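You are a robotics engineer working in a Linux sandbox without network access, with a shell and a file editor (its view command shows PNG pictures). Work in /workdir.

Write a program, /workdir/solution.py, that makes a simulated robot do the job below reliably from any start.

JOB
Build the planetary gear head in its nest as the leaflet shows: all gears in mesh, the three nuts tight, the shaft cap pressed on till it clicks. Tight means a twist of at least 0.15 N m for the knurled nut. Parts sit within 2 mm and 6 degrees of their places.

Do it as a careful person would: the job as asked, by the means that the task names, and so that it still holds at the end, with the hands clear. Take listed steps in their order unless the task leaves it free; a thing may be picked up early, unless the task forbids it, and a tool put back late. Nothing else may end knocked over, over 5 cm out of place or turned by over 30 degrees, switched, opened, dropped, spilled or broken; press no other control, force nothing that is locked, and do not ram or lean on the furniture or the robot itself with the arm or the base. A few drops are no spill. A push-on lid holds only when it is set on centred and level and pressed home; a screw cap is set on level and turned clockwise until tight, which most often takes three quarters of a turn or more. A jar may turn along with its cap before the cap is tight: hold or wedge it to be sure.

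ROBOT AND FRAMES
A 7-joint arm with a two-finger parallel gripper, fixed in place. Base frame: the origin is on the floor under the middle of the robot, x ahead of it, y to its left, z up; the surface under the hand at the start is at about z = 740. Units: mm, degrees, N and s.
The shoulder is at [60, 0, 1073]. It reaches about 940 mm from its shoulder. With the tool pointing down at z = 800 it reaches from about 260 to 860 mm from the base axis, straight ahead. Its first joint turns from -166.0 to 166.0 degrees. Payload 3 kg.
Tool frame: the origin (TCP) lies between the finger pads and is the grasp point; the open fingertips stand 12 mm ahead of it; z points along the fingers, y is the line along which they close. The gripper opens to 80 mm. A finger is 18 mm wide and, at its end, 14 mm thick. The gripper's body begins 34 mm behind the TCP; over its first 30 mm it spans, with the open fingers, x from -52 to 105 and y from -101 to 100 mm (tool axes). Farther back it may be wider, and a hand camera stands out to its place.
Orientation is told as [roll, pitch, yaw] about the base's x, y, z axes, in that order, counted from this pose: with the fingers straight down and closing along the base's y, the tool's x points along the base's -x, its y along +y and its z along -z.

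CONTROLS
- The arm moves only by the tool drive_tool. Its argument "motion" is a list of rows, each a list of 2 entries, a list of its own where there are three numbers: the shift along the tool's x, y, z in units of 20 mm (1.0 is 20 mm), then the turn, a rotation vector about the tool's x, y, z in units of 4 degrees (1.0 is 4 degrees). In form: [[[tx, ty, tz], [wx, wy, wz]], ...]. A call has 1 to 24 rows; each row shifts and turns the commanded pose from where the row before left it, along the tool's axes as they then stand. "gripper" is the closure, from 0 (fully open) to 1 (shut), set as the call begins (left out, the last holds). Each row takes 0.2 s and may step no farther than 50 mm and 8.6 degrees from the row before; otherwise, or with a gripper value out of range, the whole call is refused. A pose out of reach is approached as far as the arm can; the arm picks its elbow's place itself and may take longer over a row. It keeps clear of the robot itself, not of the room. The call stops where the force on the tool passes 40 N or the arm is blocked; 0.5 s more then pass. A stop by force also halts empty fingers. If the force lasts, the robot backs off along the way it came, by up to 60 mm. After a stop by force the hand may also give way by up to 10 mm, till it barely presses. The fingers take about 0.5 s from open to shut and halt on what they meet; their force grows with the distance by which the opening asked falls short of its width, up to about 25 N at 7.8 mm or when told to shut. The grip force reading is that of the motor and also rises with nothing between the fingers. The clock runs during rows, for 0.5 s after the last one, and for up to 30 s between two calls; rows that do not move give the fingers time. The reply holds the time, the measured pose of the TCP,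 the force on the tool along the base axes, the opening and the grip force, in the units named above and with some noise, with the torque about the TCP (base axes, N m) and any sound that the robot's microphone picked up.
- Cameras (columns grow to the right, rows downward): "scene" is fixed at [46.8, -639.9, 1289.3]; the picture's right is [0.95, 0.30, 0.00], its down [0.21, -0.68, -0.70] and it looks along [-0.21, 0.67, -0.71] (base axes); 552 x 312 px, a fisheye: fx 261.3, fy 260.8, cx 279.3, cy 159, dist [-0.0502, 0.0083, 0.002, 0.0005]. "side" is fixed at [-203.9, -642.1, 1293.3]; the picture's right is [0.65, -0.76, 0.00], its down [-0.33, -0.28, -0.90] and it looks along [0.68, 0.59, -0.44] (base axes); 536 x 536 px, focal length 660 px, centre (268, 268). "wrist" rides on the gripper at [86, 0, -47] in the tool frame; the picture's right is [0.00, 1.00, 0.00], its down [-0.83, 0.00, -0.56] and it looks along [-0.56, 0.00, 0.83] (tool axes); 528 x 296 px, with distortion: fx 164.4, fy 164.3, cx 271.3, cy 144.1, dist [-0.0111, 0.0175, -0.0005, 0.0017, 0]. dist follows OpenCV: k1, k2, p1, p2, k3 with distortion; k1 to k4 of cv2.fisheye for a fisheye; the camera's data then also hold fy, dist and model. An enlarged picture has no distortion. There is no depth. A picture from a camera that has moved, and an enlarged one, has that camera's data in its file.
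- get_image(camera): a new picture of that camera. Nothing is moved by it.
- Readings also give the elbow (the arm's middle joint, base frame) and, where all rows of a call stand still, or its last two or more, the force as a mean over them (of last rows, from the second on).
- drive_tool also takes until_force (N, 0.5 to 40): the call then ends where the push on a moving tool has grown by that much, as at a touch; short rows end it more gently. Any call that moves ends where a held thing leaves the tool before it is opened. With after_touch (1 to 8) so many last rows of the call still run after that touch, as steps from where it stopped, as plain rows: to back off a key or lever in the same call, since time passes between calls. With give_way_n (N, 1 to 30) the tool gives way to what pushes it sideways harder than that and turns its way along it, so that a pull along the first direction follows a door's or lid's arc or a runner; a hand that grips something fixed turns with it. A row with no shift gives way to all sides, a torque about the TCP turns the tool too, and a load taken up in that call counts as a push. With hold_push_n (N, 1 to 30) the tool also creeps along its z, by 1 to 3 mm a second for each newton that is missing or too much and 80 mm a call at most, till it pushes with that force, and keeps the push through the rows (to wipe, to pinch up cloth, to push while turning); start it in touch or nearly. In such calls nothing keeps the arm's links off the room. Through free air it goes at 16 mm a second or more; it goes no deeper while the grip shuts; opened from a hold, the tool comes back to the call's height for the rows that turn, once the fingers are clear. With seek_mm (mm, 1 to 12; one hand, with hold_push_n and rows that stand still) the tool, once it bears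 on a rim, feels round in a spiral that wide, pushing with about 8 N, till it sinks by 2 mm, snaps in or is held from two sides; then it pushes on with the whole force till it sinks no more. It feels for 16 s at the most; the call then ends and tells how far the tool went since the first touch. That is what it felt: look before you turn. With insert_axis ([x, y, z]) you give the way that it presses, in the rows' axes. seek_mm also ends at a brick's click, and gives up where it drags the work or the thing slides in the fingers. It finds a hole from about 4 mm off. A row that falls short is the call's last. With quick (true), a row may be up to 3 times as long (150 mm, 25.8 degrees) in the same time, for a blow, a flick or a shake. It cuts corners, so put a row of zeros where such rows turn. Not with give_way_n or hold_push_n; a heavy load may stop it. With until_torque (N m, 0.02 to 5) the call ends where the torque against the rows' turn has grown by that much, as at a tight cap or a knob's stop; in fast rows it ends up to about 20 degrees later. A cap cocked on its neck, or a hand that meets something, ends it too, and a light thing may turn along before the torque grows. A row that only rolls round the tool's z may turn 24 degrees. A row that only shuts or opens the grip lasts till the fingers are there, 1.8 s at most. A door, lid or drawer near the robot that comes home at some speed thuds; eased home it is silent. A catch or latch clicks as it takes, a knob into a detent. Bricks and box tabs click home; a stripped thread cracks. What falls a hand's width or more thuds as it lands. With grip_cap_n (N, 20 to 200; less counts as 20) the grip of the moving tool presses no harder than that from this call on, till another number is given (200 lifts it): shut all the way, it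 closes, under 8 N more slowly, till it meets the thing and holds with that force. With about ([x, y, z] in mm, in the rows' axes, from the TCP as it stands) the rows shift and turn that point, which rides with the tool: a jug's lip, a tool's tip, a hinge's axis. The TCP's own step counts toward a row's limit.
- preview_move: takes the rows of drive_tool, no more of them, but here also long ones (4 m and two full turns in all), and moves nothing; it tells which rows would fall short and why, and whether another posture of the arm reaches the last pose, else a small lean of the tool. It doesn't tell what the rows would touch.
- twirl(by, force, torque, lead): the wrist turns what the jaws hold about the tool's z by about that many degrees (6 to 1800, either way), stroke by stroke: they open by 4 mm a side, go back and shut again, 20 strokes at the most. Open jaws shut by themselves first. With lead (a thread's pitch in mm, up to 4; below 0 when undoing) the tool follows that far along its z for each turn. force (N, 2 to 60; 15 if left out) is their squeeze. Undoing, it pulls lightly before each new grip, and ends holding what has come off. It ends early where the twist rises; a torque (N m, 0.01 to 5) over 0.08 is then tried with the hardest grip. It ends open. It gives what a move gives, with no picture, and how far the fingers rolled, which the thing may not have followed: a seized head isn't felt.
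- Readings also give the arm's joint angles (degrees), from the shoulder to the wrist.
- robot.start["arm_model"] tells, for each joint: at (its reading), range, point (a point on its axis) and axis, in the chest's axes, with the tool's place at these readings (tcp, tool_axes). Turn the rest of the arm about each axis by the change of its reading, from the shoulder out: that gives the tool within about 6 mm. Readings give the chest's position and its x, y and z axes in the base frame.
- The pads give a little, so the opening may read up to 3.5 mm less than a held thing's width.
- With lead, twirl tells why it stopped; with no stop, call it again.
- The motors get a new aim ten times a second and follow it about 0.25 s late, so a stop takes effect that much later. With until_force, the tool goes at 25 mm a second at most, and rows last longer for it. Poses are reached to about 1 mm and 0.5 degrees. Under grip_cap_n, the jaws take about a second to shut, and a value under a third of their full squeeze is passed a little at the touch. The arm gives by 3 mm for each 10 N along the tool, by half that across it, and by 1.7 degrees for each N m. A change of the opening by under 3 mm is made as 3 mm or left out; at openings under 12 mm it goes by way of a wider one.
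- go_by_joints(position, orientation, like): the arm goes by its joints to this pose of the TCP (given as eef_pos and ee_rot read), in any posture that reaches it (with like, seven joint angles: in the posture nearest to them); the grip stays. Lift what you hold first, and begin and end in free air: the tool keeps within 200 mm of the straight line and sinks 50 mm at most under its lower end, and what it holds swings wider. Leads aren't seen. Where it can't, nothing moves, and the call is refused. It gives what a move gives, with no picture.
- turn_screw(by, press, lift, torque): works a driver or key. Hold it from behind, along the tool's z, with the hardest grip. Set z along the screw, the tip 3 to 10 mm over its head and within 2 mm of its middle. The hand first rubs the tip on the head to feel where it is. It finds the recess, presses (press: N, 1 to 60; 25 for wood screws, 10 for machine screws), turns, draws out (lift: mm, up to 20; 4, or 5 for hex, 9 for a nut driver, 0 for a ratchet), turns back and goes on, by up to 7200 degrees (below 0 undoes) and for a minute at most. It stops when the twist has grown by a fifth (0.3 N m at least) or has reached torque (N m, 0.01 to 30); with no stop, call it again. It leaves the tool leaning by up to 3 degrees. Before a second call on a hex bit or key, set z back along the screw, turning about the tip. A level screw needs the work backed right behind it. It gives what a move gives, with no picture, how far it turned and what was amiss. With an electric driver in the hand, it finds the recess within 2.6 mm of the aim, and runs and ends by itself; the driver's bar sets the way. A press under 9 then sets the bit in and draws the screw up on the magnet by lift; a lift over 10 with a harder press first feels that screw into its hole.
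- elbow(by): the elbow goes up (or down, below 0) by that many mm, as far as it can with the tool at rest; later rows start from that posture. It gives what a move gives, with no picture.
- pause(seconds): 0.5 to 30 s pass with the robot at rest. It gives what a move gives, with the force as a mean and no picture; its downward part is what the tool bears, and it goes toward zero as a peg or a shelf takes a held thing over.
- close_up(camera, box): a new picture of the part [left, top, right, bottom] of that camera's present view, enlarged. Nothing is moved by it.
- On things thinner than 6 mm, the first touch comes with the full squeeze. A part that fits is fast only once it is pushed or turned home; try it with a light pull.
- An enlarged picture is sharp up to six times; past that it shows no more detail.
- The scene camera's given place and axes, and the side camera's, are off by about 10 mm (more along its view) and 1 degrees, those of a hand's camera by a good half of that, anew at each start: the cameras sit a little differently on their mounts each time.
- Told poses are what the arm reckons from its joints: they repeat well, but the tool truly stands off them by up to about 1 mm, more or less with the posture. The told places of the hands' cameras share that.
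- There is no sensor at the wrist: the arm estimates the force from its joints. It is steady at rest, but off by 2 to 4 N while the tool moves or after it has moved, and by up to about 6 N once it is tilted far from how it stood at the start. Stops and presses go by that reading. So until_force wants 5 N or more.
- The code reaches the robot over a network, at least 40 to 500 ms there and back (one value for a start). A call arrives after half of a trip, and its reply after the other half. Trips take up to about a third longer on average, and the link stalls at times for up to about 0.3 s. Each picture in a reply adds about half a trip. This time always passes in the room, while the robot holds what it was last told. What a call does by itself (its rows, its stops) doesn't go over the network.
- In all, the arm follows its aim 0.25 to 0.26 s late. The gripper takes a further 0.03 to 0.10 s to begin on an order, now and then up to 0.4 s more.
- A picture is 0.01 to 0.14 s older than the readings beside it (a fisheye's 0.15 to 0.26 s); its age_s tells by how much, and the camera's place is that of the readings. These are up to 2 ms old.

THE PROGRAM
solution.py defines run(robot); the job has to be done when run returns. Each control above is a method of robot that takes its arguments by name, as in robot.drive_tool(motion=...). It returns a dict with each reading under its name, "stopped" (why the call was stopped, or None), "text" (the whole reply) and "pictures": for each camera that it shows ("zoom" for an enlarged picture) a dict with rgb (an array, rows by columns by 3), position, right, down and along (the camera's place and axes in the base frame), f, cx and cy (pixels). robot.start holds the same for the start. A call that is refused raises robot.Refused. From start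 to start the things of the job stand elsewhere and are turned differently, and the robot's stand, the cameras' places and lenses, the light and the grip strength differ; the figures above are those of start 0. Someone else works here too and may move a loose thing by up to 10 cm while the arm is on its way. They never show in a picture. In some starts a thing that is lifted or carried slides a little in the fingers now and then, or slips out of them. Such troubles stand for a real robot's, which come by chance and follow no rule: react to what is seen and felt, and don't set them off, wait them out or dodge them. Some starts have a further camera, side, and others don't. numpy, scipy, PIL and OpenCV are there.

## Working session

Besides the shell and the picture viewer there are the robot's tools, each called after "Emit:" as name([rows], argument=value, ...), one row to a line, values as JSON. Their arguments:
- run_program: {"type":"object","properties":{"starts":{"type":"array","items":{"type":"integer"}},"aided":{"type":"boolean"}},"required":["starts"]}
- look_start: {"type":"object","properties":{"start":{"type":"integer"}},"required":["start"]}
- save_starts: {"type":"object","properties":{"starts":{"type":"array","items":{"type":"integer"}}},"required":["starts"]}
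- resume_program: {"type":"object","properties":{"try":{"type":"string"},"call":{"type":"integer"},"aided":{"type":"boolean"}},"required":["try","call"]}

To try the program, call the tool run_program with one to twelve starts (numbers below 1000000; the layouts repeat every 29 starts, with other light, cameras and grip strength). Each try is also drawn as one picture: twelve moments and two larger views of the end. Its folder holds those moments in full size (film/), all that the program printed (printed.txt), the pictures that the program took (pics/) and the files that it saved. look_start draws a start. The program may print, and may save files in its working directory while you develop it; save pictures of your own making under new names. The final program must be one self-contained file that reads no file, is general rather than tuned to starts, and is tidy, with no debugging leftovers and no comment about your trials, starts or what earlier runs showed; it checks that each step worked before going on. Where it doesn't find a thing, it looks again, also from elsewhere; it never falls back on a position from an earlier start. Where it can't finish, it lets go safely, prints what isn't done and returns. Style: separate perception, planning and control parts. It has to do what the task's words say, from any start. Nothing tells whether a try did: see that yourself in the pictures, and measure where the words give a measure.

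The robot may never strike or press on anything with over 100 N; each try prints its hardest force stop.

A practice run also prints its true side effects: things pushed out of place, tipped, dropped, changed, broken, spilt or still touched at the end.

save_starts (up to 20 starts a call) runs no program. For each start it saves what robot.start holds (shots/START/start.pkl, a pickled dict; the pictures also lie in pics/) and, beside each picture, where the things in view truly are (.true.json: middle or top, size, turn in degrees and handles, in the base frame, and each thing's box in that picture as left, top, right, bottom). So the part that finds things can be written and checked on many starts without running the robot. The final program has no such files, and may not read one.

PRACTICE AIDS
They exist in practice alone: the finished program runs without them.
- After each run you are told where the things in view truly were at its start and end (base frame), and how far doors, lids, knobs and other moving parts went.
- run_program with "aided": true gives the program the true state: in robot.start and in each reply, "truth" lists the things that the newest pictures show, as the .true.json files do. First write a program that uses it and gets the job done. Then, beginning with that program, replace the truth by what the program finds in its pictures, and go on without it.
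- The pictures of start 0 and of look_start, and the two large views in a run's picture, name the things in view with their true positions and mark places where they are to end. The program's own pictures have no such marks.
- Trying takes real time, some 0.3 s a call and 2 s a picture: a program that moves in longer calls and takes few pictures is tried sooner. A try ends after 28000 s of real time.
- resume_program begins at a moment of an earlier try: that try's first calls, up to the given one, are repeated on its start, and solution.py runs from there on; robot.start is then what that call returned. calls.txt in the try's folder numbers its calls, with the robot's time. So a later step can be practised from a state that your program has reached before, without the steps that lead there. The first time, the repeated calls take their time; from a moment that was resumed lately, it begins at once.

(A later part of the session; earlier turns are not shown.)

```bash
cd /workdir; cat src/00_head.py src/50_arm.py src/30_camera.py
```

```text
"""Builds the planetary gear head in its nest, in the order of the leaflet.

The file has five parts: geometry, the shapes of the parts, perception, planning and control;
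the job at its end ties them together. Units are mm, degrees and N. Poses are 4 x 4 matrices.
"""
import re
from contextlib import suppress
from dataclasses import dataclass, field, replace
from functools import cache, cached_property
from itertools import product

import cv2
import numpy as np
from scipy import ndimage
from scipy.optimize import least_squares
from scipy.spatial.transform import Rotation


class Trouble(Exception):
    """A step did not work out; the text says what is amiss."""


class Dropped(Trouble):
    """The part has slipped out of the fingers."""


class Lost(Trouble):
    """A thing is nowhere to be seen, so that it is no use to try again."""


# ======================================================================================
# Geometry
# ======================================================================================

TOOL_DOWN = np.diag([-1.0, 1.0, -1.0])
UP = np.array([0.0, 0.0, 1.0])


def rotation(vector):
    """The matrix of a rotation vector in degrees."""
    return cv2.Rodrigues(np.radians(np.asarray(vector, float)))[0]


def rotation_vector(matrix):
    return Rotation.from_matrix(matrix).as_rotvec(degrees=True)


def pose(position=(0, 0, 0), axes=np.eye(3)):
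    result = np.eye(4)
    result[:3, :3], result[:3, 3] = axes, position
    return result


def upright(position, yaw=0.0):
    return pose(position, rotation([0, 0, yaw]))


def tool_pose(position, heading, lean=0.0):
    """The tool with its camera looking along `heading`, the fingers leaning that way by `lean`."""
    return pose(position, rotation([0, 0, heading]) @ rotation([0, -lean, 0]) @ TOOL_DOWN)


def inverse(frame):
    return pose(-frame[:3, :3].T @ frame[:3, 3], frame[:3, :3].T)


def transform(frame, points):
    return np.asarray(points, float) @ frame[:3, :3].T + frame[:3, 3]


def shifted(frame, shift):
    return pose(frame[:3, 3] + shift, frame[:3, :3])


def raised(frame, height):
    return shifted(frame, height * UP)


def bearing_of(vector):
    return float(np.degrees(np.arctan2(vector[1], vector[0])))


def direction(angle):
    """The level unit vectors at these angles from the x axis."""
    angle = np.radians(angle)
    return np.stack([np.cos(angle), np.sin(angle), np.zeros_like(angle)], -1)


def yaw_of(frame):
    return bearing_of(frame[:3, 0])


def heading_of(tool):
    return bearing_of(tool[:3, 1]) - 90


def tilt_of(frame):
    """The angle between a frame's z axis and the upward vertical."""
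    return float(np.degrees(np.arccos(np.clip(frame[2, 2], -1, 1))))


def wrap(angle, period=360.0):
    return (angle + period / 2) % period - period / 2


def level_distance(a, b):
    return float(np.hypot(a[0] - b[0], a[1] - b[1]))


def unit(vectors):
    return vectors / np.maximum(np.linalg.norm(vectors, axis=-1, keepdims=True), 1e-9)



# ======================================================================================
# Control: the arm and its hand
# ======================================================================================

ROW_SHIFT, ROW_TURN, ROW_ROLL, ROWS_PER_CALL = 20.0, 4.0, 23.9, 24
WIDTH_GIVE = 3.5
GIVE_PER_NEWTON, DRIFT_PER_NEWTON = 0.3, 0.07


class Arm:
    """Drives the hand. `tool` is its measured pose, `goal` the pose that it was last told,
    and `target` the one that it last travelled to."""

    def __init__(self, robot, bench):
        self.robot, self.bench = robot, bench
        self.load = None
        self.clicked = False
        self.read(robot.start)
        self.goal = self.target = self.tool

    def read(self, reply):
        axes = Rotation.from_euler("xyz", reply["ee_rot"], degrees=True).as_matrix() @ TOOL_DOWN
        self.tool = pose(reply["eef_pos"], axes)
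        self.opening = reply["grip_width"]
        self.force = np.array(reply.get("mean force", reply["force"]))
        self.joints = np.array(reply["joint angles"])
        self.stopped = reply["stopped"]
        self.text = reply["text"]
        self.clicked |= any(row.startswith("heard") and ("snap" in row or "click" in row)
                            for row in self.text.splitlines())
        if self.load:
            self.check_load()

    def call(self, control, **arguments):
        try:
            self.read(control(**arguments))
        except self.robot.Refused as refusal:
            self.goal = self.tool
            raise Trouble(f"the robot refused a move ({refusal})") from refusal

    def check_load(self):
        load = self.load
        if self.opening < 2.0 or "left the tool" in self.text:
            self.load, self.goal = None, self.tool
            raise Dropped(f"the {load.shape.name} slipped out of the fingers")
        if not load.askew and not self.grips(load.shape):
            load.askew, self.goal = True, self.tool
            raise Trouble(f"the {load.shape.name} has turned in the fingers")

    def grips(self, shape):
        """Whether the opening is that of the fingers shut on this shape."""
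        return -WIDTH_GIVE - 1.5 < self.opening - HOLDS[shape].width < 3

    def rows_for(self, poses):
        rows = []
        for target in poses:
            step = inverse(self.goal) @ target
            rows.append(np.round([step[:3, 3] / ROW_SHIFT, rotation_vector(step[:3, :3]) / ROW_TURN], 7).tolist())
            self.goal = target
        return rows

    def drive(self, poses, **options):
        """Goes through the poses, a row for each. Tells whether it got to the end."""
        for first in range(0, len(poses), ROWS_PER_CALL):
            self.call(self.robot.drive_tool, motion=self.rows_for(poses[first:first + ROWS_PER_CALL]), **options)
            miss = inverse(self.goal) @ self.tool
            astray = np.linalg.norm(miss[:3, 3]) > 12 or tilt_of(miss) > 3 or abs(yaw_of(miss)) > 3
            if self.stopped or astray:
                self.goal = self.tool
                return False
        return True

    def follow(self, poses):
        """Goes through free air and comes to rest. Tells whether it got there."""
        end = poses[-1]
        for _ in range(2):
            if not self.drive(poses + [end]):
                return False
            miss = inverse(end) @ self.tool
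            if np.linalg.norm(miss[:3, 3]) < 2.0 and np.linalg.norm(rotation_vector(miss[:3, :3])) < 0.7:
                break
            self.goal = self.tool
            poses = line(self.goal, end, 5.0)
        return True

    def rise(self, height, step=6.0):
        self.drive(line(self.goal, raised(self.goal, height), step))

    def rise_clear(self):
        """Goes straight up until the fingers can open and shut above everything."""
        fingers = transform(self.tool, np.concatenate([finger_points(opening) for opening in (0, 40, FULL_OPENING)]))
        things = Obstacles(self.bench.fixed + self.bench.loose)
        lacking = max(8 - things.headroom(fingers, 20), self.bench.loose_top - fingers[:, 2].min())
        if lacking > 0:
            slow = raised(self.goal, min(lacking, 16))
            self.drive(line(self.goal, slow, 4.0) + line(slow, raised(self.goal, lacking), RISE_STEP))

    def lift_elbow(self):
        """The elbow drifts sideways in long sweeps, which costs reach; this brings it back up."""
        if abs(self.joints[2]) > 25:
            self.call(self.robot.elbow, by=200)
            self.goal = self.tool

    def unfold(self):
        """Goes by the joints to the usual posture, high over the table."""
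        azimuth = azimuth_of(self.tool[:3, 3])
        self.call(self.robot.go_by_joints, position=overview(azimuth, self.bench)[:3, 3].tolist(),
                  orientation=[0, 0, azimuth], like=[azimuth, -30, 0, 145, 0, 65, 0])
        self.goal = self.tool

    def travel(self, target):
        """Goes up, across everything on the bench, and down to the target."""
        points = hand_points(round(self.opening))
        if self.load:
            points = np.concatenate([points, *np.concatenate(self.load.at(np.eye(4)).circles())])
        self.target = target
        for _ in range(2):
            if abs(self.joints[2]) > 90:
                self.drive(plan_way(self.goal, overview(azimuth_of(self.goal[:3, 3]), self.bench), points, self.bench)[0])
                self.unfold()
            across, down = plan_way(self.goal, target, points, self.bench)
            arrived = self.drive(across)
            if arrived or "out of reach" in self.text:
                self.lift_elbow()
            if arrived and self.follow(down):
                return
        raise Trouble(f"the arm did not get where it should ({self.stopped or 'out of reach'})")

    def settle(self, target, tip=(0, 0, 0), tolerance=0.3):
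        """Brings a point of the tool onto its place. The joints stick, so that tiny corrections do
        nothing: the hand goes a little away and comes back, until it has landed well."""
        self.follow(line(self.goal, target, 4.0))
        for attempt in range(7):
            error = transform(self.tool, tip) - transform(target, tip)
            if np.hypot(*error[:2]) < tolerance + 0.03 * attempt and abs(error[2]) < 1.0:
                return
            if attempt:
                self.goal = shifted(self.goal, 0.5 * (self.tool[:3, 3] - self.goal[:3, 3]))
            away = shifted(target, [2.5, 2.5, 3.0])
            self.drive(line(self.goal, away, 10) + [away] + line(away, target, 1.7) + [target])

    def feel(self, depth, force=6.0, step=1.5):
        """Sinks slowly by that much at the most. Tells whether it met something on the way."""
        start = self.goal
        if self.drive(line(start, raised(start, -depth), step), until_force=force):
            return False
        self.goal = raised(start, self.tool[2, 3] - start[2, 3])
        return True

    def press(self, force, poses):
        """Pushes along the fingers while it goes through the poses; the hand has to be in touch already."""
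        rows, end = self.rows_for(poses), self.goal
        self.call(self.robot.drive_tool, motion=rows, hold_push_n=force)
        depth = (self.tool[:3, 3] - end[:3, 3]) @ end[:3, 2] + GIVE_PER_NEWTON * max(self.force[2], 0)
        self.goal = self.tool if self.stopped else shifted(end, depth * end[:3, 2])

    def bear_down(self, force, rows):
        """Changes the push to that force and keeps it straight: under load the arm drifts away from its shoulder."""
        drift = DRIFT_PER_NEWTON * (force - max(self.force[2], 0)) * direction(azimuth_of(self.goal[:3, 3]))
        self.press(force, [shifted(self.goal, -drift * min(1.0, (row + 1) / 4)) for row in range(rows)])

    def work_in(self, point, radius, wiggle, force, room=np.inf):
        """Pushes down while that point goes round in small circles and the hand turns to and fro about it.
        With little room left to sink, the arm's own give makes the push, so that it cannot strike the end."""
        pivot, poses = pose(point), []
        for share in np.minimum(np.arange(ROWS_PER_CALL) / (ROWS_PER_CALL - 3), 1):
            aside = radius * min(1.0, 5 * share, 5 * (1 - share)) * direction(720 * share)
            poses.append(pivot @ upright(aside, wiggle * np.sin(2 * np.pi * share)) @ inverse(pivot) @ self.goal)
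        if room < 4.5:
            self.drive([raised(tool, -min(room, GIVE_PER_NEWTON * force)) for tool in poses])
        else:
            self.press(force, poses)

    def roll(self, start, angle, sink=0.0, shut=False):
        """Goes to `start`, rolls about the fingers there, clockwise, and then sinks by so much."""
        count = int(np.ceil(max(1, abs(angle) / ROW_ROLL)))
        poses = [self.goal] * shut + line(self.goal, start, 4.0)
        poses += [start @ upright([0, 0, 0], angle * share) for share in np.arange(1, count + 1) / count]
        self.drive(poses + [raised(poses[-1], -sink)], **({"gripper": 1.0} if shut else {}))

    def tighten(self, most=0.3):
        """Turns what is between the fingers until the twist rises. Gives the twist that was felt, in N m."""
        self.call(self.robot.twirl, by=900, lead=0.2, torque=most, force=25)
        self.goal = self.tool
        felt = re.search(r"(\d\.\d+) N m", self.stopped or "")
        return float(felt[1]) if felt else most * ("torque asked for" in self.text)

    def open_to(self, opening):
        self.load = None
        if abs(opening - self.opening) > 1:
            self.drive([self.goal], gripper=float(np.clip(1 - opening / FULL_OPENING, 0, 1)))

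    def shut(self):
        self.drive([self.goal], gripper=1.0)


class Camera:
    """Takes the pictures of the wrist camera."""
    SHARPEST = 6.0

    def __init__(self, robot, arm):
        self.robot, self.arm = robot, arm
        self.mount = np.zeros(6)
        self.model = self.whole()
        self.on_tool = inverse(arm.tool) @ self.model.told

    def view_of(self, picture):
        return View(picture, self.arm.tool, self.arm.opening, self.mount)

    def whole(self):
        return self.view_of(self.robot.get_image(camera="wrist")["pictures"]["wrist"])

    def part(self, box):
        reply = self.robot.close_up(camera="wrist", box=[float(side) for side in box])
        return self.view_of(reply["pictures"]["zoom"])

    def framing(self, points):
        """An enlarged picture that just holds the points."""
        self.model.told = self.arm.tool @ self.on_tool
        self.model.set_mount(self.mount)
        size = np.array(self.model.rgb.shape[1::-1], float)
        pixels = np.clip(self.model.project(points), 0, size)
        low, high = pixels.min(0), pixels.max(0)
        half = size / 2 * np.clip(((high - low) / size).max(), 1 / self.SHARPEST, 0.9)
        middle = np.clip((low + high) / 2, half, size - half)
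        return self.part([*(middle - half), *(middle + half)])
```

```bash
cd /workdir; cat src/40_plan.py src/15_bench.py
```

```text
# ======================================================================================
# Planning: reach, clearance and ways
# ======================================================================================

SHOULDER = np.array([60.0, 0.0, 1073.0])
WRIST_BEHIND, WRIST_ASIDE = 207.0, 88.0
WRIST_NEAREST, WRIST_EASY, WRIST_FARTHEST = 228.0, 706.0, 716.0
EASY_RADIUS = 510.0
UPPER_ARM, FOREARM, FOREARM_KINK = 326.6, 392.8, 12.1
ROLL_MIDDLE, ROLL_SPAN, WIDEST_TWIST, LEAST_BEND = -45.0, 150.0, 80.0, -24.0
TRAVEL_MARGIN, TRAVEL_HEADROOM = 16.0, 12.0
TRAVEL_STEP, RISE_STEP, SINK_STEP = 30.0, 16.0, 10.0


def azimuth_of(point):
    return bearing_of(point - SHOULDER)


@dataclass
class Posture:
    """The place of the wrist, and the angles of the arm's last three joints."""
    wrist: np.ndarray
    twist: float
    bend: float
    roll: float


def arm_posture(tool):
    """The arm at this pose with its elbow up."""
    axis = tool[:3, 2]
    behind = tool[:3, 3] - WRIST_BEHIND * axis
    outward = direction(azimuth_of(behind))
    for _ in range(4):
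        reach = behind - WRIST_ASIDE * outward - SHOULDER
        stretch, ahead, left = np.linalg.norm(reach), *direction(bearing_of(reach) + np.array([0, 90]))
        spread = np.clip((stretch ** 2 + FOREARM ** 2 - UPPER_ARM ** 2) / (2 * stretch * FOREARM), -1, 1)
        pitch = np.arcsin(reach[2] / stretch) - np.arccos(spread) - np.radians(FOREARM_KINK)
        forearm = np.cos(pitch) * ahead + np.sin(pitch) * UP
        across = np.cross(forearm, axis)
        hinge = unit(np.copysign(1, across @ left) * across + 0.03 * left)
        outward = unit(np.cross(axis, hinge))
    twist, bend, roll = np.degrees([np.arccos(np.clip(hinge @ left, -1, 1)), np.arctan2(across @ hinge, forearm @ axis),
                                    np.arctan2(outward @ tool[:3, 1], -outward @ tool[:3, 0])])
    return Posture(behind - WRIST_ASIDE * outward, twist, bend, ROLL_MIDDLE + wrap(roll - ROLL_MIDDLE))


def stretch_of(tool):
    """How far the arm must stretch from the shoulder to the wrist for this pose."""
    return float(np.linalg.norm(arm_posture(tool).wrist - SHOULDER))


def wrist_turn(tool):
    """How far the last joint stands from the middle of its range."""
    return abs(arm_posture(tool).roll - ROLL_MIDDLE)


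def split_pose(tool):
    """A tool pose as its heading, counted from the arm's azimuth, and the tilt laid over that."""
    across = np.cross(-UP, tool[:3, 2])
    tilt = unit(across) * np.degrees(np.arctan2(np.linalg.norm(across), -tool[2, 2]))
    heading = heading_of(pose(axes=rotation(-tilt) @ tool[:3, :3])) - azimuth_of(tool[:3, 3])
    roll = arm_posture(tool).roll
    return wrap(heading + roll) - roll, tilt


def lean_of(tool):
    return 180 - tilt_of(tool)


def reachable(tool, farthest=WRIST_FARTHEST):
    """With the wrist nearly straight, the arm may leave the twist to its last joint, which needs room for it."""
    posture = arm_posture(tool)
    roll = abs(posture.roll - ROLL_MIDDLE) + posture.twist * (abs(posture.bend) < 25)
    return (WRIST_NEAREST <= np.linalg.norm(posture.wrist - SHOULDER) <= farthest
            and posture.twist < WIDEST_TWIST and posture.bend > LEAST_BEND and roll <= ROLL_SPAN)


def leaned_into_reach(tool):
    """The pose, leaned towards or away from the robot by as little as its reach needs."""
    across = direction(azimuth_of(tool[:3, 3]) + 90) * (1 if stretch_of(tool) < WRIST_NEAREST else -1)
    for lean in range(46):
        leaned = pose(tool[:3, 3], rotation(lean * across) @ tool[:3, :3])
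        if WRIST_NEAREST <= stretch_of(leaned) <= WRIST_FARTHEST:
            return leaned
    return tool


def box_points(box, step):
    """Points on the edges and the front face of a box."""
    ticks = [np.linspace(low, high, int(np.ceil((high - low) / step)) + 1) for low, high in box]
    grid = np.stack(np.meshgrid(*ticks), -1).reshape(-1, 3)
    sides = (grid == np.array(box)[:, 0]) | (grid == np.array(box)[:, 1])
    return grid[(sides.sum(1) >= 2) | (grid[:, 2] == box[2][1])]


@cache
def finger_points(opening):
    return np.concatenate([box_points(box, 4) for box in hand_boxes(opening)[:6]])


BODY_POINTS = np.concatenate(
    [box_points(box, 6) for box in hand_boxes(0)[6:7] + hand_boxes(0)[9:]]
    + [box_points(box, 14) for box in hand_boxes(0)[7:9] + [((-55, 55), (-55, 55), (-290, -130))]])


@cache
def hand_points(opening):
    """Points on the hand and the wrist, in the tool frame."""
    return np.concatenate([finger_points(opening), BODY_POINTS])


def swept_points(tool, points):
    """The hand's points at that pose, with points along the underside of the forearm."""
    wrist = arm_posture(tool).wrist
    along = wrist + np.arange(0, 241, 40)[:, None] * unit(SHOULDER - wrist)
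    sides = 65 * np.array([-UP, direction(azimuth_of(wrist) + 90), direction(azimuth_of(wrist) - 90)])
    return np.concatenate([transform(tool, points), (along[:, None] + sides).reshape(-1, 3)])


def line(start, end, step, turn=8.0):
    """Poses at even steps on the straight way to `end`."""
    swing = rotation_vector(start[:3, :3].T @ end[:3, :3])
    shift = end[:3, 3] - start[:3, 3]
    count = int(np.ceil(max(1, np.linalg.norm(shift) / step, np.linalg.norm(swing) / turn)))
    return [pose(start[:3, 3] + shift * share, start[:3, :3] @ rotation(swing * share))
            for share in np.arange(1, count + 1) / count]


def arc(start, end, height, dip):
    """Poses on a level way round the robot, drawn in towards it by `dip` in the middle."""
    ends = []
    for tool in (start, end):
        heading, tilt = split_pose(tool)
        ends.append(np.array([azimuth_of(tool[:3, 3]), level_distance(tool[:3, 3], SHOULDER), heading, *tilt]))
    change = ends[1] - ends[0]
    length = np.hypot(np.radians(change[0]) * max(ends[0][1], ends[1][1]), abs(change[1]) + 2 * dip)
    turn = np.hypot(change[0] + change[2], np.linalg.norm(change[3:]))
    poses = []
    for share in np.linspace(0, 1, 1 + int(np.ceil(max(1, length / TRAVEL_STEP, turn / 7.5)))):
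        azimuth, radius, heading, *tilt = ends[0] + share * change
        place = SHOULDER + max(radius - dip * np.sin(np.pi * share), min(radius, 340)) * direction(azimuth)
        level = tool_pose([*place[:2], height], azimuth + heading)
        poses.append(leaned_into_reach(pose(level[:3, 3], rotation(tilt) @ level[:3, :3])))
    return poses


def plan_way(start, end, points, bench):
    """Two lists of poses: one takes the hand's points up and across all obstacles, the other down to `end`."""
    obstacles = bench.obstacles()
    ways = []
    for dip in (0, 90, 180):
        height = max(start[2, 3], end[2, 3])
        for _ in range(6):
            across = arc(start, end, height, dip)
            clouds = [swept_points(tool, points) for tool in across]
            lacking = TRAVEL_HEADROOM - min(min(obstacles.headroom(cloud, TRAVEL_MARGIN),
                                                cloud[:, 2].min() - bench.loose_top) for cloud in clouds)
            if lacking <= 0:
                ways.append((height + dip / 3, across))
                break
            height += lacking + 0.5
        if ways and ways[0][0] < max(start[2, 3], end[2, 3], bench.table + 200) + 1:
            break
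    if not ways:
        raise Trouble("there is no free way for the arm")
    across = min(ways, key=lambda way: way[0])[1]
    rise = [leaned_into_reach(tool) for tool in line(start, across[0], RISE_STEP)]
    sink = [leaned_into_reach(tool) for tool in line(across[-1], end, SINK_STEP)[:-1]] + [end]
    return in_rows(start, rise + rise[-1:] + across[1:]), in_rows(across[-1], sink)


def in_rows(start, poses):
    """The poses, with more put between those that are too far apart for one row."""
    rows = [start]
    for tool in poses:
        rows += line(rows[-1], tool, TRAVEL_STEP * 1.3, 8.4)
    return rows[1:]


def overview(azimuth, bench, radius=400.0):
    """A pose high over the near part of the table."""
    return tool_pose([*(SHOULDER + radius * direction(azimuth))[:2], bench.table + 340], azimuth)


def camera_over(point, heading, lean):
    """The tool pose that has the camera at that point."""
    tool = tool_pose([0, 0, 0], heading, lean)
    return shifted(tool, point - transform(tool, CAMERA_ON_TOOL))


def in_free_air(tool, opening, bench, obstacles):
    cloud = swept_points(tool, hand_points(opening))
    return cloud[:, 2].min() > bench.loose_top + 4 and obstacles.gap(cloud) > 12


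def bench_cells(bench):
    """Points all over the part of the table that can be reached."""
    cells = plan_grid(bench.nest, np.arange(-200, 440, 40.0), np.arange(-600, 601, 40.0)).reshape(-1, 3)
    distances = np.linalg.norm((cells - SHOULDER)[:, :2], axis=1)
    free = [all(block.gap(cell[None]) > 0 for block in bench.blocks) for cell in cells]
    return cells[(distances > 200) & (distances < 920) & free]


def covered(cells, tool, bench):
    """Which cells the camera has in good view from that pose."""
    eye = transform(tool, CAMERA_ON_TOOL)
    rays = unit(cells - eye)
    across, down, along = (rays @ tool[:3, :3] @ CAMERA_AXES).T
    good = (rays[:, 2] < -0.76) & (np.abs(across) < 1.25 * along) & (down > -0.68 * along) & (down < 0.24 * along)
    for block in bench.blocks:
        good &= ~block.hides(cells, eye, 0.0)
    return good


def next_look(cells, height, start, opening, bench):
    """The pose, with the camera so high over the table, that shows the most of these cells."""
    options = []
    for cell in cells[::max(1, len(cells) // 40)]:
        azimuth = azimuth_of(cell)
        distance = level_distance(cell, SHOULDER)
        place = cell + direction(azimuth) * (np.clip(distance, 330, 760) - distance)
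        for heading in azimuth + np.arange(-90, 181, 45):
            tool = camera_over(place + height * UP, heading, -20.0)
            if reachable(tool, WRIST_EASY):
                effort = (abs(split_pose(tool)[0] - split_pose(start)[0]) / 2000
                          + level_distance(tool[:3, 3], start[:3, 3]) / 3000)
                options.append((covered(cells, tool, bench).sum() * (1 - effort), tool))
    obstacles = bench.obstacles()
    for gain, tool in sorted(options, key=lambda option: -option[0]):
        if gain > 0 and not bench.mishaps_at(tool) and in_free_air(tool, opening, bench, obstacles):
            return tool
    return None


def in_view(points, tool, bench):
    """Whether the camera has all the points in its picture from that pose, with no block in the way."""
    eye = transform(tool, CAMERA_ON_TOOL)
    across, down, along = ((points - eye) @ tool[:3, :3] @ CAMERA_AXES).T
    inside = (np.abs(across) < 1.4 * along) & (down > -0.82 * along) & (down < 0.3 * along)
    return inside.all() and not any(block.hides(points, eye, 0.0).any() for block in bench.blocks)


def look_pose(points, heading, height, bench):
    """A pose that shows the points from as nearly above as can be, at about that heading and height."""
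    middle, obstacles = points.mean(0) * [1, 1, 0], bench.obstacles()
    options = product((0, 30, -30, 60, -60, 90, -90, 135, -135, 180), (5, 25, 50, 90, 140), (0, -20, 20), (0, 50, 110))
    for turn, back, lean, higher in sorted(options, key=lambda option: np.abs(option) @ [1 / 50, 1 / 40, 1 / 15, 1 / 50]):
        eye = middle - back * direction(heading + turn) + (bench.table + height + higher) * UP
        tool = camera_over(eye, heading + turn, lean)
        if (reachable(tool, WRIST_EASY) and not bench.mishaps_at(tool) and in_view(points, tool, bench)
                and in_free_air(tool, FULL_OPENING, bench, obstacles)):
            return tool
    raise Trouble("there is no pose from which the camera could see that place")


# ======================================================================================
# The bench: what is known to stand where
# ======================================================================================

FAR = 30.0
LEAFLET_LEAN, LEAFLET_HEIGHT, LEAFLET_DEPTH = 25.0, 285.0, 230.0
WALL_BEHIND_NEST, WALL_HEIGHT = 520.0, 520.0
TABLE_FRONT, TABLE_HALF_WIDTH = 205.0, 640.0


class Block:
    """A convex solid that stands on the table, given by its faces: outward normal and offset."""

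    def __init__(self, frame, faces):
        faces = np.array(faces, float)
        self.normals = faces[:, :3] @ frame[:3, :3].T
        self.offsets = faces[:, 3] + self.normals @ frame[:3, 3]

    def gap(self, points):
        return float((points @ self.normals.T - self.offsets).max(1).min())

    def headroom(self, points, margin):
        outside = points @ self.normals.T - self.offsets - margin
        roofs = self.normals[:, 2] > 0.1
        over = outside[np.all(outside[:, ~roofs] < 0, 1)]
        return float((over[:, roofs] / self.normals[roofs, 2]).max(1).min(initial=FAR))

    def hides(self, points, eye, margin):
        rates = (points - eye) @ self.normals.T
        shares = (self.offsets + margin - self.normals @ eye) / np.where(np.abs(rates) < 1e-6, 1e-6, rates)
        enters, leaves = np.where(rates < 0, shares, 0).max(-1), np.where(rates >= 0, shares, 1).min(-1)
        return enters < np.minimum(leaves, 1)


def leaflet_block(foot, half_width):
    """The leaflet on its stand; `foot` is the middle of its front edge, with x pointing back."""
    lean = np.radians(LEAFLET_LEAN)
    return Block(foot, [(-np.cos(lean), 0, np.sin(lean), 0), (0, 0, 1, LEAFLET_HEIGHT), (1, 0, 0, LEAFLET_DEPTH),
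                        (0, 1, 0, half_width), (0, -1, 0, half_width)])


def wall_block(nest):
    return Block(nest, [(-1, 0, 0, -WALL_BEHIND_NEST), (0, 0, 1, WALL_HEIGHT)])


def columns_of(things):
    """The things as upright tubes that stand on the table: x, y, top, bore radius, radius."""
    columns = []
    for thing in things:
        slope = np.sin(np.radians(tilt_of(thing.frame)))
        for x, y, bottom, top, bore, radius in thing.shape.solids:
            if slope < 0.1:
                ends = transform(thing.frame, [[x, y, bottom], [x, y, top]])
                columns.append((*ends[1, :2], ends[:, 2].max() + slope * radius, bore if bore > 10 else -FAR, radius))
                continue
            rim = max(radius - 6, 0) * direction(np.arange(0, 360, 15 if radius > 6 else 360))
            for z in np.linspace(top, bottom, 2 + int((top - bottom) / 6)):
                columns += [(*point[:2], point[2] + slope * min(radius, 6), -FAR, min(radius, 6))
                            for point in transform(thing.frame, np.concatenate([rim, rim / 2]) + [x, y, z])]
    return np.array(columns).reshape(-1, 5)


class Obstacles:
    """Measures how far points are from things and blocks. Nothing can be passed from below."""

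    def __init__(self, things, blocks=()):
        self.columns, self.blocks = columns_of(things), blocks

    def offsets(self, points):
        """For the points and the columns near each other: the gaps sideways and upwards."""
        points = points[points[:, 2] < self.columns[:, 2].max(initial=0) + FAR]
        low, high = points[:, :2].min(0, initial=1e4) - FAR, points[:, :2].max(0, initial=-1e4) + FAR
        middles, radii = self.columns[:, :2], self.columns[:, 4:]
        x, y, top, bore, radius = self.columns[np.all((middles + radii > low) & (middles - radii < high), 1)].T
        out = np.hypot(points[:, :1] - x, points[:, 1:2] - y)
        return np.maximum(out - radius, bore - out), points[:, 2:] - top

    def gap(self, points):
        aside, above = self.offsets(points)
        gaps = np.where((aside > 0) & (above > 0), np.hypot(aside, above), np.maximum(aside, above))
        return min([float(gaps.min(initial=FAR))] + [block.gap(points) - 8 for block in self.blocks])

    def headroom(self, points, margin):
        """How far the points can sink till they meet something that is within the margin sideways."""
        aside, above = self.offsets(points)
        return min([float(above[aside < margin].min(initial=FAR))]
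                   + [block.headroom(points, margin + 8) for block in self.blocks])


@dataclass
class Bench:
    table: float = 740.0
    nest: np.ndarray = None
    blocks: list = field(default_factory=list)
    fixed: list = field(default_factory=list)    # the nest, the holder and the parts built in
    loose: list = field(default_factory=list)    # the parts seen lying about
    wanted: list = field(default_factory=list)   # the shapes of all parts not yet built in
    mishaps: list = field(default_factory=list)  # tool poses at which the present step has gone wrong

    @property
    def base(self):
        """The frame of the gear head, at the foot of its output flange."""
        return raised(self.nest, NEST_TOP)

    @property
    def loose_top(self):
        """No loose part reaches above this, wherever it has been moved."""
        return self.table + max([shape.height for shape in self.wanted] + [20.0]) + 6

    def spans(self, points):
        """Whether the points lie over the table."""
        local = transform(inverse(self.nest), points)
        return (local[..., 0] > -TABLE_FRONT) & (np.abs(local[..., 1]) < TABLE_HALF_WIDTH)

    def neighbours(self, thing):
        """The other things that are near enough to hide a part of it."""
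        return [other for other in self.fixed + self.loose
                if other is not thing and level_distance(other.middle, thing.middle) < 90 + other.shape.radius]

    def mishaps_at(self, tool):
        """How often it has gone wrong with the hand at about that pose, or straight above it."""
        return sum(level_distance(tool[:3, 3], other[:3, 3]) < 25
                   and np.linalg.norm(rotation_vector(tool[:3, :3].T @ other[:3, :3])) < 14 for other in self.mishaps)

    def obstacles(self, without=None):
        return Obstacles([thing for thing in self.fixed + self.loose if thing is not without], self.blocks)
```

```bash
cd /workdir; cat src/45_grasp.py; cat exp/trace.py exp/quick.py
```

```text
# ======================================================================================
# Planning: grasps, seats and places to set a part down
# ======================================================================================

@dataclass(eq=False)
class Hold:
    """How the fingers take a shape. Heights count from its foot."""
    width: float
    tips: float           # the height of the fingertips
    pinch: float          # the height of the middle of the band that they pinch
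    places: list          # the hand's heading, and its offset from the shape's axis along that heading
    gap: float = 10.0     # the fingers open by so much more to take it
    slack: float = 8.0    # and by so much more to let it go
    floor: float = 0.0    # the fingers must stay above this
    aside: float = 0.0    # how far from its axis they pinch it
    along: tuple = (0,)   # when it lies, they may pinch it so much farther along its axis
    spread: float = 0.0   # their opening when they press on it
    top: float = None     # where they press on it, if not on its highest point


def every(step, first=0, offsets=(0.0,)):
    return list(product(range(first, 360, step), offsets))


PLANET_HOLD = Hold(24, 5, 8.5, every(12, first=6), slack=3)
HOLDS = {
    OUTPUT_FLANGE: Hold(6, 50, 58, every(120, 0, [STUD_CIRCLE]) + every(120, 60, [-STUD_CIRCLE]),
                        gap=18, slack=14, aside=STUD_CIRCLE, spread=24, top=17.6),
    INPUT_FLANGE: Hold(40, 9.5, 13, every(15), floor=8, spread=24),
    TALL_RING: Hold(76, 20, 25, every(60), gap=4, slack=4, spread=62),
    SHORT_RING: Hold(76, 6, 12, every(60), gap=4, slack=4, spread=62),
    OUTPUT_CARRIER: Hold(55, 41, 49.8, every(12, offsets=(-2, 2)), top=52.3),
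    STAGE_CARRIER: Hold(55, 8, 15, every(12), top=17.6),
    STEEL_PLANET: PLANET_HOLD,
    NYLON_PLANET: PLANET_HOLD,
    BEARING: Hold(32, 3.5, 6.5, every(15, offsets=(-2, 2)), spread=15),
    PINION: Hold(11.6, 23, 28, every(15), gap=12, along=(0, 11)),
    NUT: Hold(20, 8, 11.5, every(15)),
    CAP: Hold(17, 3, 7.5, every(15)),
}
LEANS = (0, 8, 14, 18, 22, 26, 30, 38, -10, -18, -26, -34, -42, -47, -52, -57, -62)
BODY_CLEARANCE, NARROW_GAP = 6.0, 4.0
MISHAP_COST = 10.0
DRAG_LENGTH = 45.0


@dataclass(eq=False)
class Grip:
    """A way to take a thing: `place` as in its hold, the lean of the fingers, and how much wider they open."""
    place: tuple
    lean: float
    gap: float

    def tool_for(self, thing):
        hold, (heading, offset), frame = HOLDS[thing.shape], self.place, thing.frame
        if lies_tilted(frame):
            heading += bearing_of(frame[:3, 2])
            roll = wrap(bearing_of(frame[2, :2]), 120) if thing.shape.radius > STUD_CIRCLE else 0.0
            pinch = transform(frame, hold.aside * direction(bearing_of(frame[2, :2]) - roll) + (hold.pinch + offset) * UP)
            tool = pose(pinch, rotation(-roll * frame[:3, 2]) @ tool_pose(pinch, heading, self.lean)[:3, :3])
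        else:
            heading += yaw_of(frame)
            tool = tool_pose(transform(frame, hold.pinch * UP) + offset * direction(heading), heading, self.lean)
        tool = shifted(tool, (hold.pinch - hold.tips - FINGERTIP) * tool[:3, 2])
        floor = thing.floor + 1.5 + hold.floor * (tilt_of(frame) < 10)
        lacking = max(0.0, floor - transform(tool, finger_points(hold.width))[:, 2].min())
        return shifted(tool, lacking * UP + min(lacking, 4.0) * tool[:3, 2] * [1, 1, 0])

    def depth(self, thing):
        """How far the hand sinks to take the thing, from where its fingers are just above it."""
        return thing.top + 5 - transform(self.tool_for(thing), finger_points(HOLDS[thing.shape].width))[:, 2].min()


@dataclass(eq=False)
class Load:
    """A part in the hand; `grasp` is its pose in the tool frame."""
    shape: Shape
    grasp: np.ndarray
    askew: bool = False   # it has turned in the fingers, so that `grasp` is only roughly right

    def at(self, tool):
        return Thing(self.shape, tool @ self.grasp)

    def tool_for(self, frame):
        return frame @ inverse(self.grasp)


def load_of(thing, tool):
    return Load(thing.shape, inverse(tool) @ thing.frame)


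def body_height(tool):
    return transform(tool, BODY_POINTS)[:, 2].min()


def posture_cost(tool, bench, obstacles, opening):
    """How awkward a pose is for the arm and how near it brings the hand to things; None if it will not do."""
    if not reachable(tool) or body_height(tool) < bench.table + BODY_CLEARANCE:
        return None
    gap = obstacles.gap(swept_points(tool, hand_points(opening)))
    if gap < 2.5:
        return None
    return (max(0.0, 10 - gap) + wrist_turn(tool) / 45 + max(0.0, stretch_of(tool) - WRIST_EASY) / 2
            + MISHAP_COST * bench.mishaps_at(tool) ** 2)


def rank_grips(thing, leans, bench):
    """The grips with these leans that the hand can get to, as (cost, grip), cheapest first."""
    hold, obstacles = HOLDS[thing.shape], bench.obstacles(without=thing)
    itself, ranked = Obstacles([thing]), []
    places = every(180, offsets=hold.along) if lies_tilted(thing.frame) else hold.places
    for place, lean in product(places, leans):
        tool = Grip(place, lean, hold.gap).tool_for(thing)
        if itself.gap(transform(tool, BODY_POINTS)) < 4:
            continue
        for gap in (hold.gap, NARROW_GAP):
            cost = posture_cost(tool, bench, obstacles, hold.width + gap)
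            if cost is not None:
                sight = np.linspace(thing.middle, transform(raised(tool, 15), CAMERA_ON_TOOL), 16)[3:]
                cost += abs(lean) / 6 + (hold.gap - gap) + np.clip(8 - obstacles.gap(sight), 0, 8)
                ranked.append((cost, Grip(place, lean, gap)))
                break
    return sorted(ranked, key=lambda option: option[0])


def release_height(tool, opening, obstacles, margin=1.2):
    """How far above that pose the hand has to stop so as not to touch anything."""
    return max(0.0, -obstacles.headroom(swept_points(tool, hand_points(opening)), margin))


def best_seat(load, seats, obstacles):
    """Of the poses in which the part may sit, the one that the hand gets to best, as (cost, pose); or None."""
    hold, options = HOLDS[load.shape], []
    for seat in seats:
        tool = load.tool_for(seat)
        if reachable(tool) and wrist_turn(tool) < ROLL_SPAN - 20:
            heights = [release_height(tool, hold.width + hold.slack, obstacles, margin) for margin in (1.2, 3.0)]
            options.append((heights[0] + 0.3 * heights[1] + wrist_turn(tool) / 60, seat))
    return min(options, key=lambda option: option[0], default=None)


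def plan_straight_grip(thing, seats, bench):
    """The grip from straight above that suits both the thing's place and its seat; or None."""
    if tilt_of(thing.frame) > 10:
        return None
    obstacles, options, known = bench.obstacles(without=thing), [], {}
    for cost, grip in rank_grips(thing, [0], bench)[:30]:
        kind = grip.place if thing.shape.period else grip.place[1]
        if kind not in known:
            known[kind] = best_seat(load_of(thing, grip.tool_for(thing)), seats, obstacles)
        if known[kind]:
            options.append((cost + known[kind][0], grip))
    return min(options, key=lambda option: option[0], default=(0, None))[1]


def set_down_pose(load, tilt, heading, spot):
    """The tool pose at that heading that stands the load on the spot, tilted along the heading."""
    axis = TOOL_DOWN @ load.grasp[:3, 2]
    turned = np.degrees(np.arctan2(axis[0], axis[2]))
    tool = tool_pose(spot, heading, turned - np.copysign(tilt, turned))
    wanted = rotation(np.copysign(tilt, turned) * direction(heading + 90)) @ UP
    tool = pose(spot, rotation(np.degrees(np.cross(load.at(tool).frame[:3, 2], wanted))) @ tool[:3, :3])
    thing = load.at(tool)
    return shifted(tool, spot - [*thing.middle[:2], thing.floor])


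def best_release(load):
    """The tilt at which the load is best let go on a table, so that it falls as nearly upright as can be.
    Gives (cost, tilt), or None."""
    shape, options = load.shape, []
    for tilt in range(0, 130, 4):
        rests = {shape.falls_to(tilt + error) for error in (-6, 6)}
        tool = set_down_pose(load, tilt, 0.0, np.zeros(3))
        fingers = transform(tool, finger_points(HOLDS[shape].width))
        if len(rests) == 1 and body_height(tool) > BODY_CLEARANCE and fingers[:, 2].min() > -3:
            options.append((min(rests) + abs(tilt - min(rests)) / 2 + lean_of(tool) / 12, tilt))
    return min(options, default=None)


def plan_moving_grip(thing, bench):
    """A grip with which the thing can be set down elsewhere, more upright if it lies. Gives (cost, grip), or None."""
    options, releases, tilt = [], {}, tilt_of(thing.frame)
    for cost, grip in rank_grips(thing, LEANS, bench):
        kind = (grip.place if lies_tilted(thing.frame) else None, grip.lean)
        if kind not in releases:
            releases[kind] = best_release(load_of(thing, grip.tool_for(thing)))
        if releases[kind]:
            no_better = thing.shape.falls_to(releases[kind][1]) > max(1, tilt - 15)
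            options.append((cost + releases[kind][0] + 100 * no_better, grip))
    return min(options, key=lambda option: option[0], default=None)


def free_spots(shape, near, bench):
    """Places on the mat, in easy reach and with room round them, the best first."""
    spots = plan_grid(bench.nest, np.arange(-150, 200, 20.0), np.arange(-500, 501, 20.0)).reshape(-1, 3)
    spots = spots[np.abs(np.linalg.norm((spots - SHOULDER)[:, :2], axis=1) - EASY_RADIUS) < 130]
    room = [np.linalg.norm((spots - thing.middle)[:, :2], axis=1) - thing.shape.radius - thing.shape.height / 3
            for thing in bench.fixed + bench.loose]
    room += [[block.gap(spot[None]) - 50 for spot in spots] for block in bench.blocks]
    merit = np.minimum(np.min(room, axis=0) - shape.radius, 60) - np.linalg.norm(spots - near, axis=1) / 20
    return spots[np.argsort(-merit)]


def plan_set_down(load, start, bench):
    """The tool pose that stands the load on a free place of the mat."""
    hold, obstacles = HOLDS[load.shape], bench.obstacles()
    _, tilt = best_release(load) or (0, 0)
    for spot in free_spots(load.shape, start[:3, 3], bench)[:200:4]:
        options = []
        for heading in azimuth_of(spot) + np.arange(-105, 196, 15):
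            tool = set_down_pose(load, tilt, heading, spot)
            cost = posture_cost(tool, bench, obstacles, hold.width + hold.gap)
            if cost is not None:
                options.append((cost + abs(split_pose(tool)[0] - split_pose(start)[0]) / 90, tool))
        if options and min(cost for cost, _ in options) < 8:
            return min(options, key=lambda option: option[0])[1]
    raise Trouble("there is no free place to set the part down")


def drag_ways(thing, bench):
    """The shifts by which a thing can slide over the table, as (cost, shift), the one to the best place first."""
    obstacles, points, ways = bench.obstacles(without=thing), np.concatenate(thing.circles()).reshape(-1, 3) + 2 * UP, []
    least = min(obstacles.gap(points), 1.0) - 0.5
    for shift in DRAG_LENGTH * direction(np.arange(0, 360, 20)):
        gaps = [obstacles.gap(points + share * shift) for share in (0.1, 0.3, 0.65, 1.0)]
        if min(gaps) > least and bench.spans(thing.middle + 2 * shift):
            ways.append((abs(level_distance(thing.middle + shift, SHOULDER) - EASY_RADIUS) / 4 - gaps[-1], shift))
    return sorted(ways, key=lambda way: way[0])


def plan_drag(thing, bench):
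    """For a thing that the fingers cannot get round: the opening and the pose that lay a fingertip on it, and
    the shift that draws it to a better place."""
    hold, obstacles = HOLDS[thing.shape], bench.obstacles(without=thing)
    stands = tilt_of(thing.frame) < 10
    height = thing.floor + hold.top if stands and hold.top else thing.top
    for _, shift in drag_ways(thing, bench)[:4]:
        point = [*thing.middle[:2], height] + unit(shift) * (hold.spread / 2 + 7) * (stands and hold.spread > 0)
        options = []
        for heading, lean, side in product(range(0, 360, 15), (0, 20, -20, -40), (0, -1, 1)):
            tool, opening = tool_pose(point, heading, lean), FULL_OPENING * abs(side)
            tip = [9 * np.sign(lean), side * (opening / 2 + 7), FINGERTIP]
            tool = shifted(tool, point - transform(tool, tip))
            costs = [posture_cost(shifted(tool, share * shift), bench, obstacles, opening) for share in (0, 1)]
            if None not in costs and Obstacles([thing]).gap(transform(raised(tool, 3), hand_points(opening))) > 0:
                options.append((sum(costs) + abs(lean) / 6 + abs(side), opening, tool, shift))
        if options:
            return min(options, key=lambda option: option[0])[1:]
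    raise Trouble(f"the hand cannot get at the {thing.shape.name}")


def plan_press(point, opening, heading, obstacles):
    """The pose in which the fingertips lie on that point with the hand clear of all else."""
    options = []
    for turn, offset in product(range(0, 360, 10), (0.0, -2.0, 2.0)):
        tool = tool_pose(point + FINGERTIP * UP + offset * direction(heading + turn), heading + turn)
        if reachable(tool) and wrist_turn(tool) < ROLL_SPAN - 20:
            heights = [release_height(raised(tool, 1.5), opening, obstacles, margin) for margin in (1.2, 3.0)]
            options.append((3 * heights[0] + 0.3 * heights[1] + abs(wrap(turn)) / 120 + abs(offset) / 4, tool))
    return min(options, key=lambda option: option[0])[1]


def overhangs_nest(thing, bench):
    """Whether a loose thing reaches into the room that the gear head needs."""
    points = np.concatenate(thing.circles()).reshape(-1, 3) - bench.base[:3, 3]
    return bool(np.any((np.hypot(points[:, 0], points[:, 1]) < NEST_RADIUS + 6) & (points[:, 2] > -1)))


# ======================================================================================
# Planning: the steps of the leaflet
# ======================================================================================

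@dataclass(eq=False)
class Step:
    """One part to build in. Heights count from the foot of the output flange, or from the part's seat."""
    shape: Shape
    height: float        # of its seat
    entry: float         # it first meets the gear head so far above its seat
    rest: float = 0.0    # it stops so far above its seat until it is pressed or turned home
    wiggle: float = 3.0  # it may be turned by so much either way to find its way in
    place: int = 0       # which of three pins or studs it goes on
    push_fit: bool = False


STEPS = [
    Step(OUTPUT_FLANGE, 0.0, 6.0, wiggle=1.5),
    Step(BEARING, 11.0, 7.0, rest=5.5, wiggle=0, push_fit=True),
    Step(OUTPUT_CARRIER, -25.0, 46.0, wiggle=0),
    Step(TALL_RING, 8.0, 64.5, wiggle=1.5),
    *(Step(STEEL_PLANET, 27.3, 11.7, wiggle=8, place=pin) for pin in range(3)),
    Step(STAGE_CARRIER, 27.3, 12.0, wiggle=14),
    Step(SHORT_RING, 39.0, 33.5, wiggle=1.5),
    *(Step(NYLON_PLANET, 44.9, 13.1, wiggle=8, place=pin) for pin in range(3)),
    Step(PINION, 44.8, 12.1, wiggle=16),
    Step(INPUT_FLANGE, 58.0, 34.0, wiggle=1.5),
    *(Step(NUT, 66.0, 6.5, rest=6.0, wiggle=0, place=stud) for stud in range(3)),
    Step(BEARING, 69.0, 23.0, rest=19.7, wiggle=0, push_fit=True),
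    Step(CAP, 80.9, 11.4, rest=10.0, wiggle=0, push_fit=True),
]


def seats_of(step, base, pins):
    """All poses in which the step's part is rightly seated; `pins` is the pose of the top carrier's pins."""
    shape, place = step.shape, np.zeros(3)
    if shape in (STEEL_PLANET, NYLON_PLANET):
        pins = inverse(base) @ pins
        angle = wrap(yaw_of(pins), 120) + 120 * step.place
        place = (pins[:3, 3] + PIN_CIRCLE * direction(angle)) * [1, 1, 0]
        yaws = angle * (1 - RING_TEETH / PLANET_TEETH) + np.arange(0, 360, shape.period)
    elif shape in (OUTPUT_CARRIER, STAGE_CARRIER):
        yaws = [stud + turn for stud in (0, 120, 240) for turn in (0, -4, 4, -8, 8)]
    else:
        place = STUD_CIRCLE * direction(120 * step.place) if shape is NUT else place
        yaws = range(0, 360, shape.period or 5)
    return [base @ upright(place + step.height * UP, yaw) for yaw in yaws]
import sys as _sys, functools as _ft
_G=globals(); _ctx={}; _rec=[]
def _d(x):
    if isinstance(x,Thing): return x.shape.name+' '+describe(x.frame)
    if isinstance(x,Shape): return x.name
    if isinstance(x,Step): return '%s/%d'%(x.shape.name,x.place)
    if isinstance(x,Grip): return 'grip%s lean %d gap %d'%(tuple(round(float(p),1) for p in x.place),x.lean,x.gap)
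    if isinstance(x,np.ndarray) and x.shape==(4,4): return describe(x)
    if isinstance(x,(tuple,list)): return '('+', '.join(_d(y) for y in x[:4])+')' if len(x)<5 else '[%d]'%len(x)
    if isinstance(x,(float,np.floating)): return '%.2f'%x
    if isinstance(x,View): return 'view'
    if callable(x): return 'fn'
    return str(x)[:60]
def _wrap(owner,name,pre=False,post=None):
    fn=owner[name] if isinstance(owner,dict) else getattr(owner,name)
    @_ft.wraps(fn)
    def w(*a,**k):
        args=a if isinstance(owner,dict) else a[1:]
        if pre: log('>',name,*[_d(x) for x in args])
        try: r=fn(*a,**k)
        except Trouble as e:
            if pre: log('!',name,e)
            raise
        if post: post(r,*a)
        return r
    if isinstance(owner,dict): owner[name]=w
    else: setattr(owner,name,w)
def _pack(v): return (cv2.imencode('.png',v.rgb)[1].tobytes(),dict(position=v.told[:3,3],right=v.told[:3,0],down=v.told[:3,1],along=v.told[:3,2],f=v.focal[0],fy=v.focal[1],cx=v.centre[0]+.5,cy=v.centre[1]+.5,dist=v.lens),v.tool,v.opening,_ctx['camera'].mount.copy())
def _keep(tag,views,*extra):
    b=_ctx['bench']; T=lambda L:[(t.shape.name,t.frame) for t in L]
    with open('rec.pkl','ab') as f: pickle.dump((tag,_shots[0],[_pack(v) for v in views],extra,dict(table=b.table,nest=b.nest,fixed=T(b.fixed),loose=T(b.loose),wanted=[s.name for s in b.wanted],blocks=[(k.normals,k.offsets) for k in b.blocks],mat=_ctx['scout'].mat)),f)
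def _rel(f): return describe(inverse(_ctx['bench'].base)@f)
def _p_identify(r,v,mat,b,patch):
    who=_sys._getframe(2).f_code.co_name; log('  identify',who,patch.mean(0)[:2],'->',_d(r))
    if who!='scan' or r is None or _ctx.get('late'): shot('id '+who,v,[(r.shape,r.frame)] if r else [])
    _keep('identify',[v],patch,r and (r.shape.name,r.frame))
def _p_measure(r,t,vs,bl): log('  measure',_d(r[0]),'moved',(r[0][:3,3]-t.position),'score %.2f'%r[1]); shot('measure',vs[-1],[(t.shape,r[0])],bl); _keep('measure',vs,t.shape.name,t.frame)
def _p_held(r,sh,f,v):
    g0,g1=inverse(v.tool)@f,inverse(v.tool)@r[0]; log('  held',sh.name,g1[:3,3],'change',g1[:3,3]-g0[:3,3],rotation_vector(g1[:3,:3]@g0[:3,:3].T),'score %.2f'%r[1],'phase %.1f'%tooth_phase(v,r[0]) if sh.period==24 else ''); shot('held',v,[(sh,r[0])]); _keep('held',[v],sh.name,f)
def _p_seated(r,sh,seat,v,hi,bl): log('  seated',sh.name,describe(inverse(seat)@r[0]),'score %.2f'%r[1]); shot('seated',v,[(sh,r[0])],bl); _keep('seated',[v],sh.name,seat,hi)
def _p_pins(r,p,n,v,bl): log('  pins',n,_rel(r)); _keep('pins',[v],p,n)
def _p_cal(r,vs,n,m): log('  cal',r[0],describe(r[1]),['%.2f'%agreement(NEST,r[1],[v]) for v in vs],[(inverse(r[1])@refine(NEST,r[1],[v],[1,1,1,0,0,1]))[:3,3].round(1).tolist() for v in vs]); _keep('cal',vs,n)
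def _p_refine(r,sh,f,vs,*a):
    if _sys._getframe(2).f_code.co_name=='fit_gripped':
        g0,g1=inverse(vs[0].tool)@f,inverse(vs[0].tool)@r; log('  shut',g1[:3,3],'change',g1[:3,3]-g0[:3,3],rotation_vector(g1[:3,:3]@g0[:3,:3].T),'score %.2f'%agreement(sh,r,vs),'phase %.1f'%tooth_phase(vs[0],r) if sh.period==24 else ''); shot('shut',vs[0],[(sh,r)]); _keep('shut',vs,sh.name,f)
_wrap(_G,'identify',post=_p_identify); _wrap(_G,'measure',post=_p_measure); _wrap(_G,'fit_held',post=_p_held); _wrap(_G,'fit_seated',post=_p_seated); _wrap(_G,'fit_pins',post=_p_pins); _wrap(_G,'calibrate',post=_p_cal); _wrap(_G,'refine',post=_p_refine)
_wrap(_G,'new_patches',post=lambda r,v,*a:(log('  patches',len(r)),shot('scan',v),_keep('scan',[v])))
_wrap(_G,'find_leaflet',post=lambda r,v,m,n:log('  leaflet',r and (describe(inverse(n)@r[0]),r[1])))
_wrap(_G,'vanished',post=lambda r,*a:r and log('  vanished',_d(r)))
_wrap(Handler,'plan_grip',post=lambda r,s,t,seats:log('  plan',_d(r),r[0] and 'heading %.0f'%heading_of(r[0].tool_for(t))))
for _n in ('hover','pick','drag','set_down'): _wrap(Handler,_n,pre=True)
for _n in ('survey','touch_nest','look_closely'): _wrap(Scout,_n,pre=True)
for _n in ('insert','recover','finish'): _wrap(Builder,_n,pre=True)
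_wrap(Handler,'take_off',pre=True); _wrap(Arm,'tighten',post=lambda r,*a:log('  TWIST',r))
_wrap(Builder,'press_home',pre=True,post=lambda r,*a:log('  pressed',r))
def _p_low(r,a,*x):
    if _ctx['bench'].nest is not None: log('     tips %.1f'%(a.tool[2,3]-12-_ctx['bench'].base[2,3]),'load '+_rel(a.load.at(a.tool).frame) if a.load else '')
TORQUE=False; _wrap(Arm,'feel',post=_p_low); _wrap(Arm,'press',post=_p_low)
_inst=Builder.install
def _install(s,step):
    _ctx['late']=True; log('==== STEP',_d(step),'call',s.arm.robot.n,'real %.0f'%(time.time()-_t0))
    if STEPS.index(step)>=STOP_AT: raise Trouble('stop')
    return _inst(s,step)
Builder.install=_install
_si=Scout.__init__
def _sinit(s,arm,camera,bench): _si(s,arm,camera,bench); _ctx.update(scout=s,camera=camera,bench=bench)
Scout.__init__=_sinit
_print=print
def print(*a): log('PRINT',*a)
STOP_AT=99; _run=run; _t0=time.time()
def run(robot):
    try: _run(Spy(robot))
    except Exception: log(traceback.format_exc())
    log('END real %.0f cpu %.0f'%(time.time()-_t0,time.process_time()))
_bring=Builder.bring; _finish=Builder.finish
def _qbring(s,step):
    if STEPS.index(step)<14: return _bring(s,step)
    s.handler.clear_nest(); s.handler.fetch(step.shape,s.seats(step))
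    choice=best_seat(s.arm.load,s.seats(step),s.bench.obstacles()); log('  QUICK seat',choice and choice[0])
    s.arm.travel(raised(s.arm.load.tool_for(choice[1]),step.entry+10)); s.handler.look_at_load()
    s.handler.set_down(); s.bench.fixed.append(s.bench.loose.pop()); s.bench.wanted.remove(step.shape)
def _qfinish(s,step):
    if STEPS.index(step)<14: return _finish(s,step)
Builder.bring=_qbring; Builder.finish=_qfinish
```

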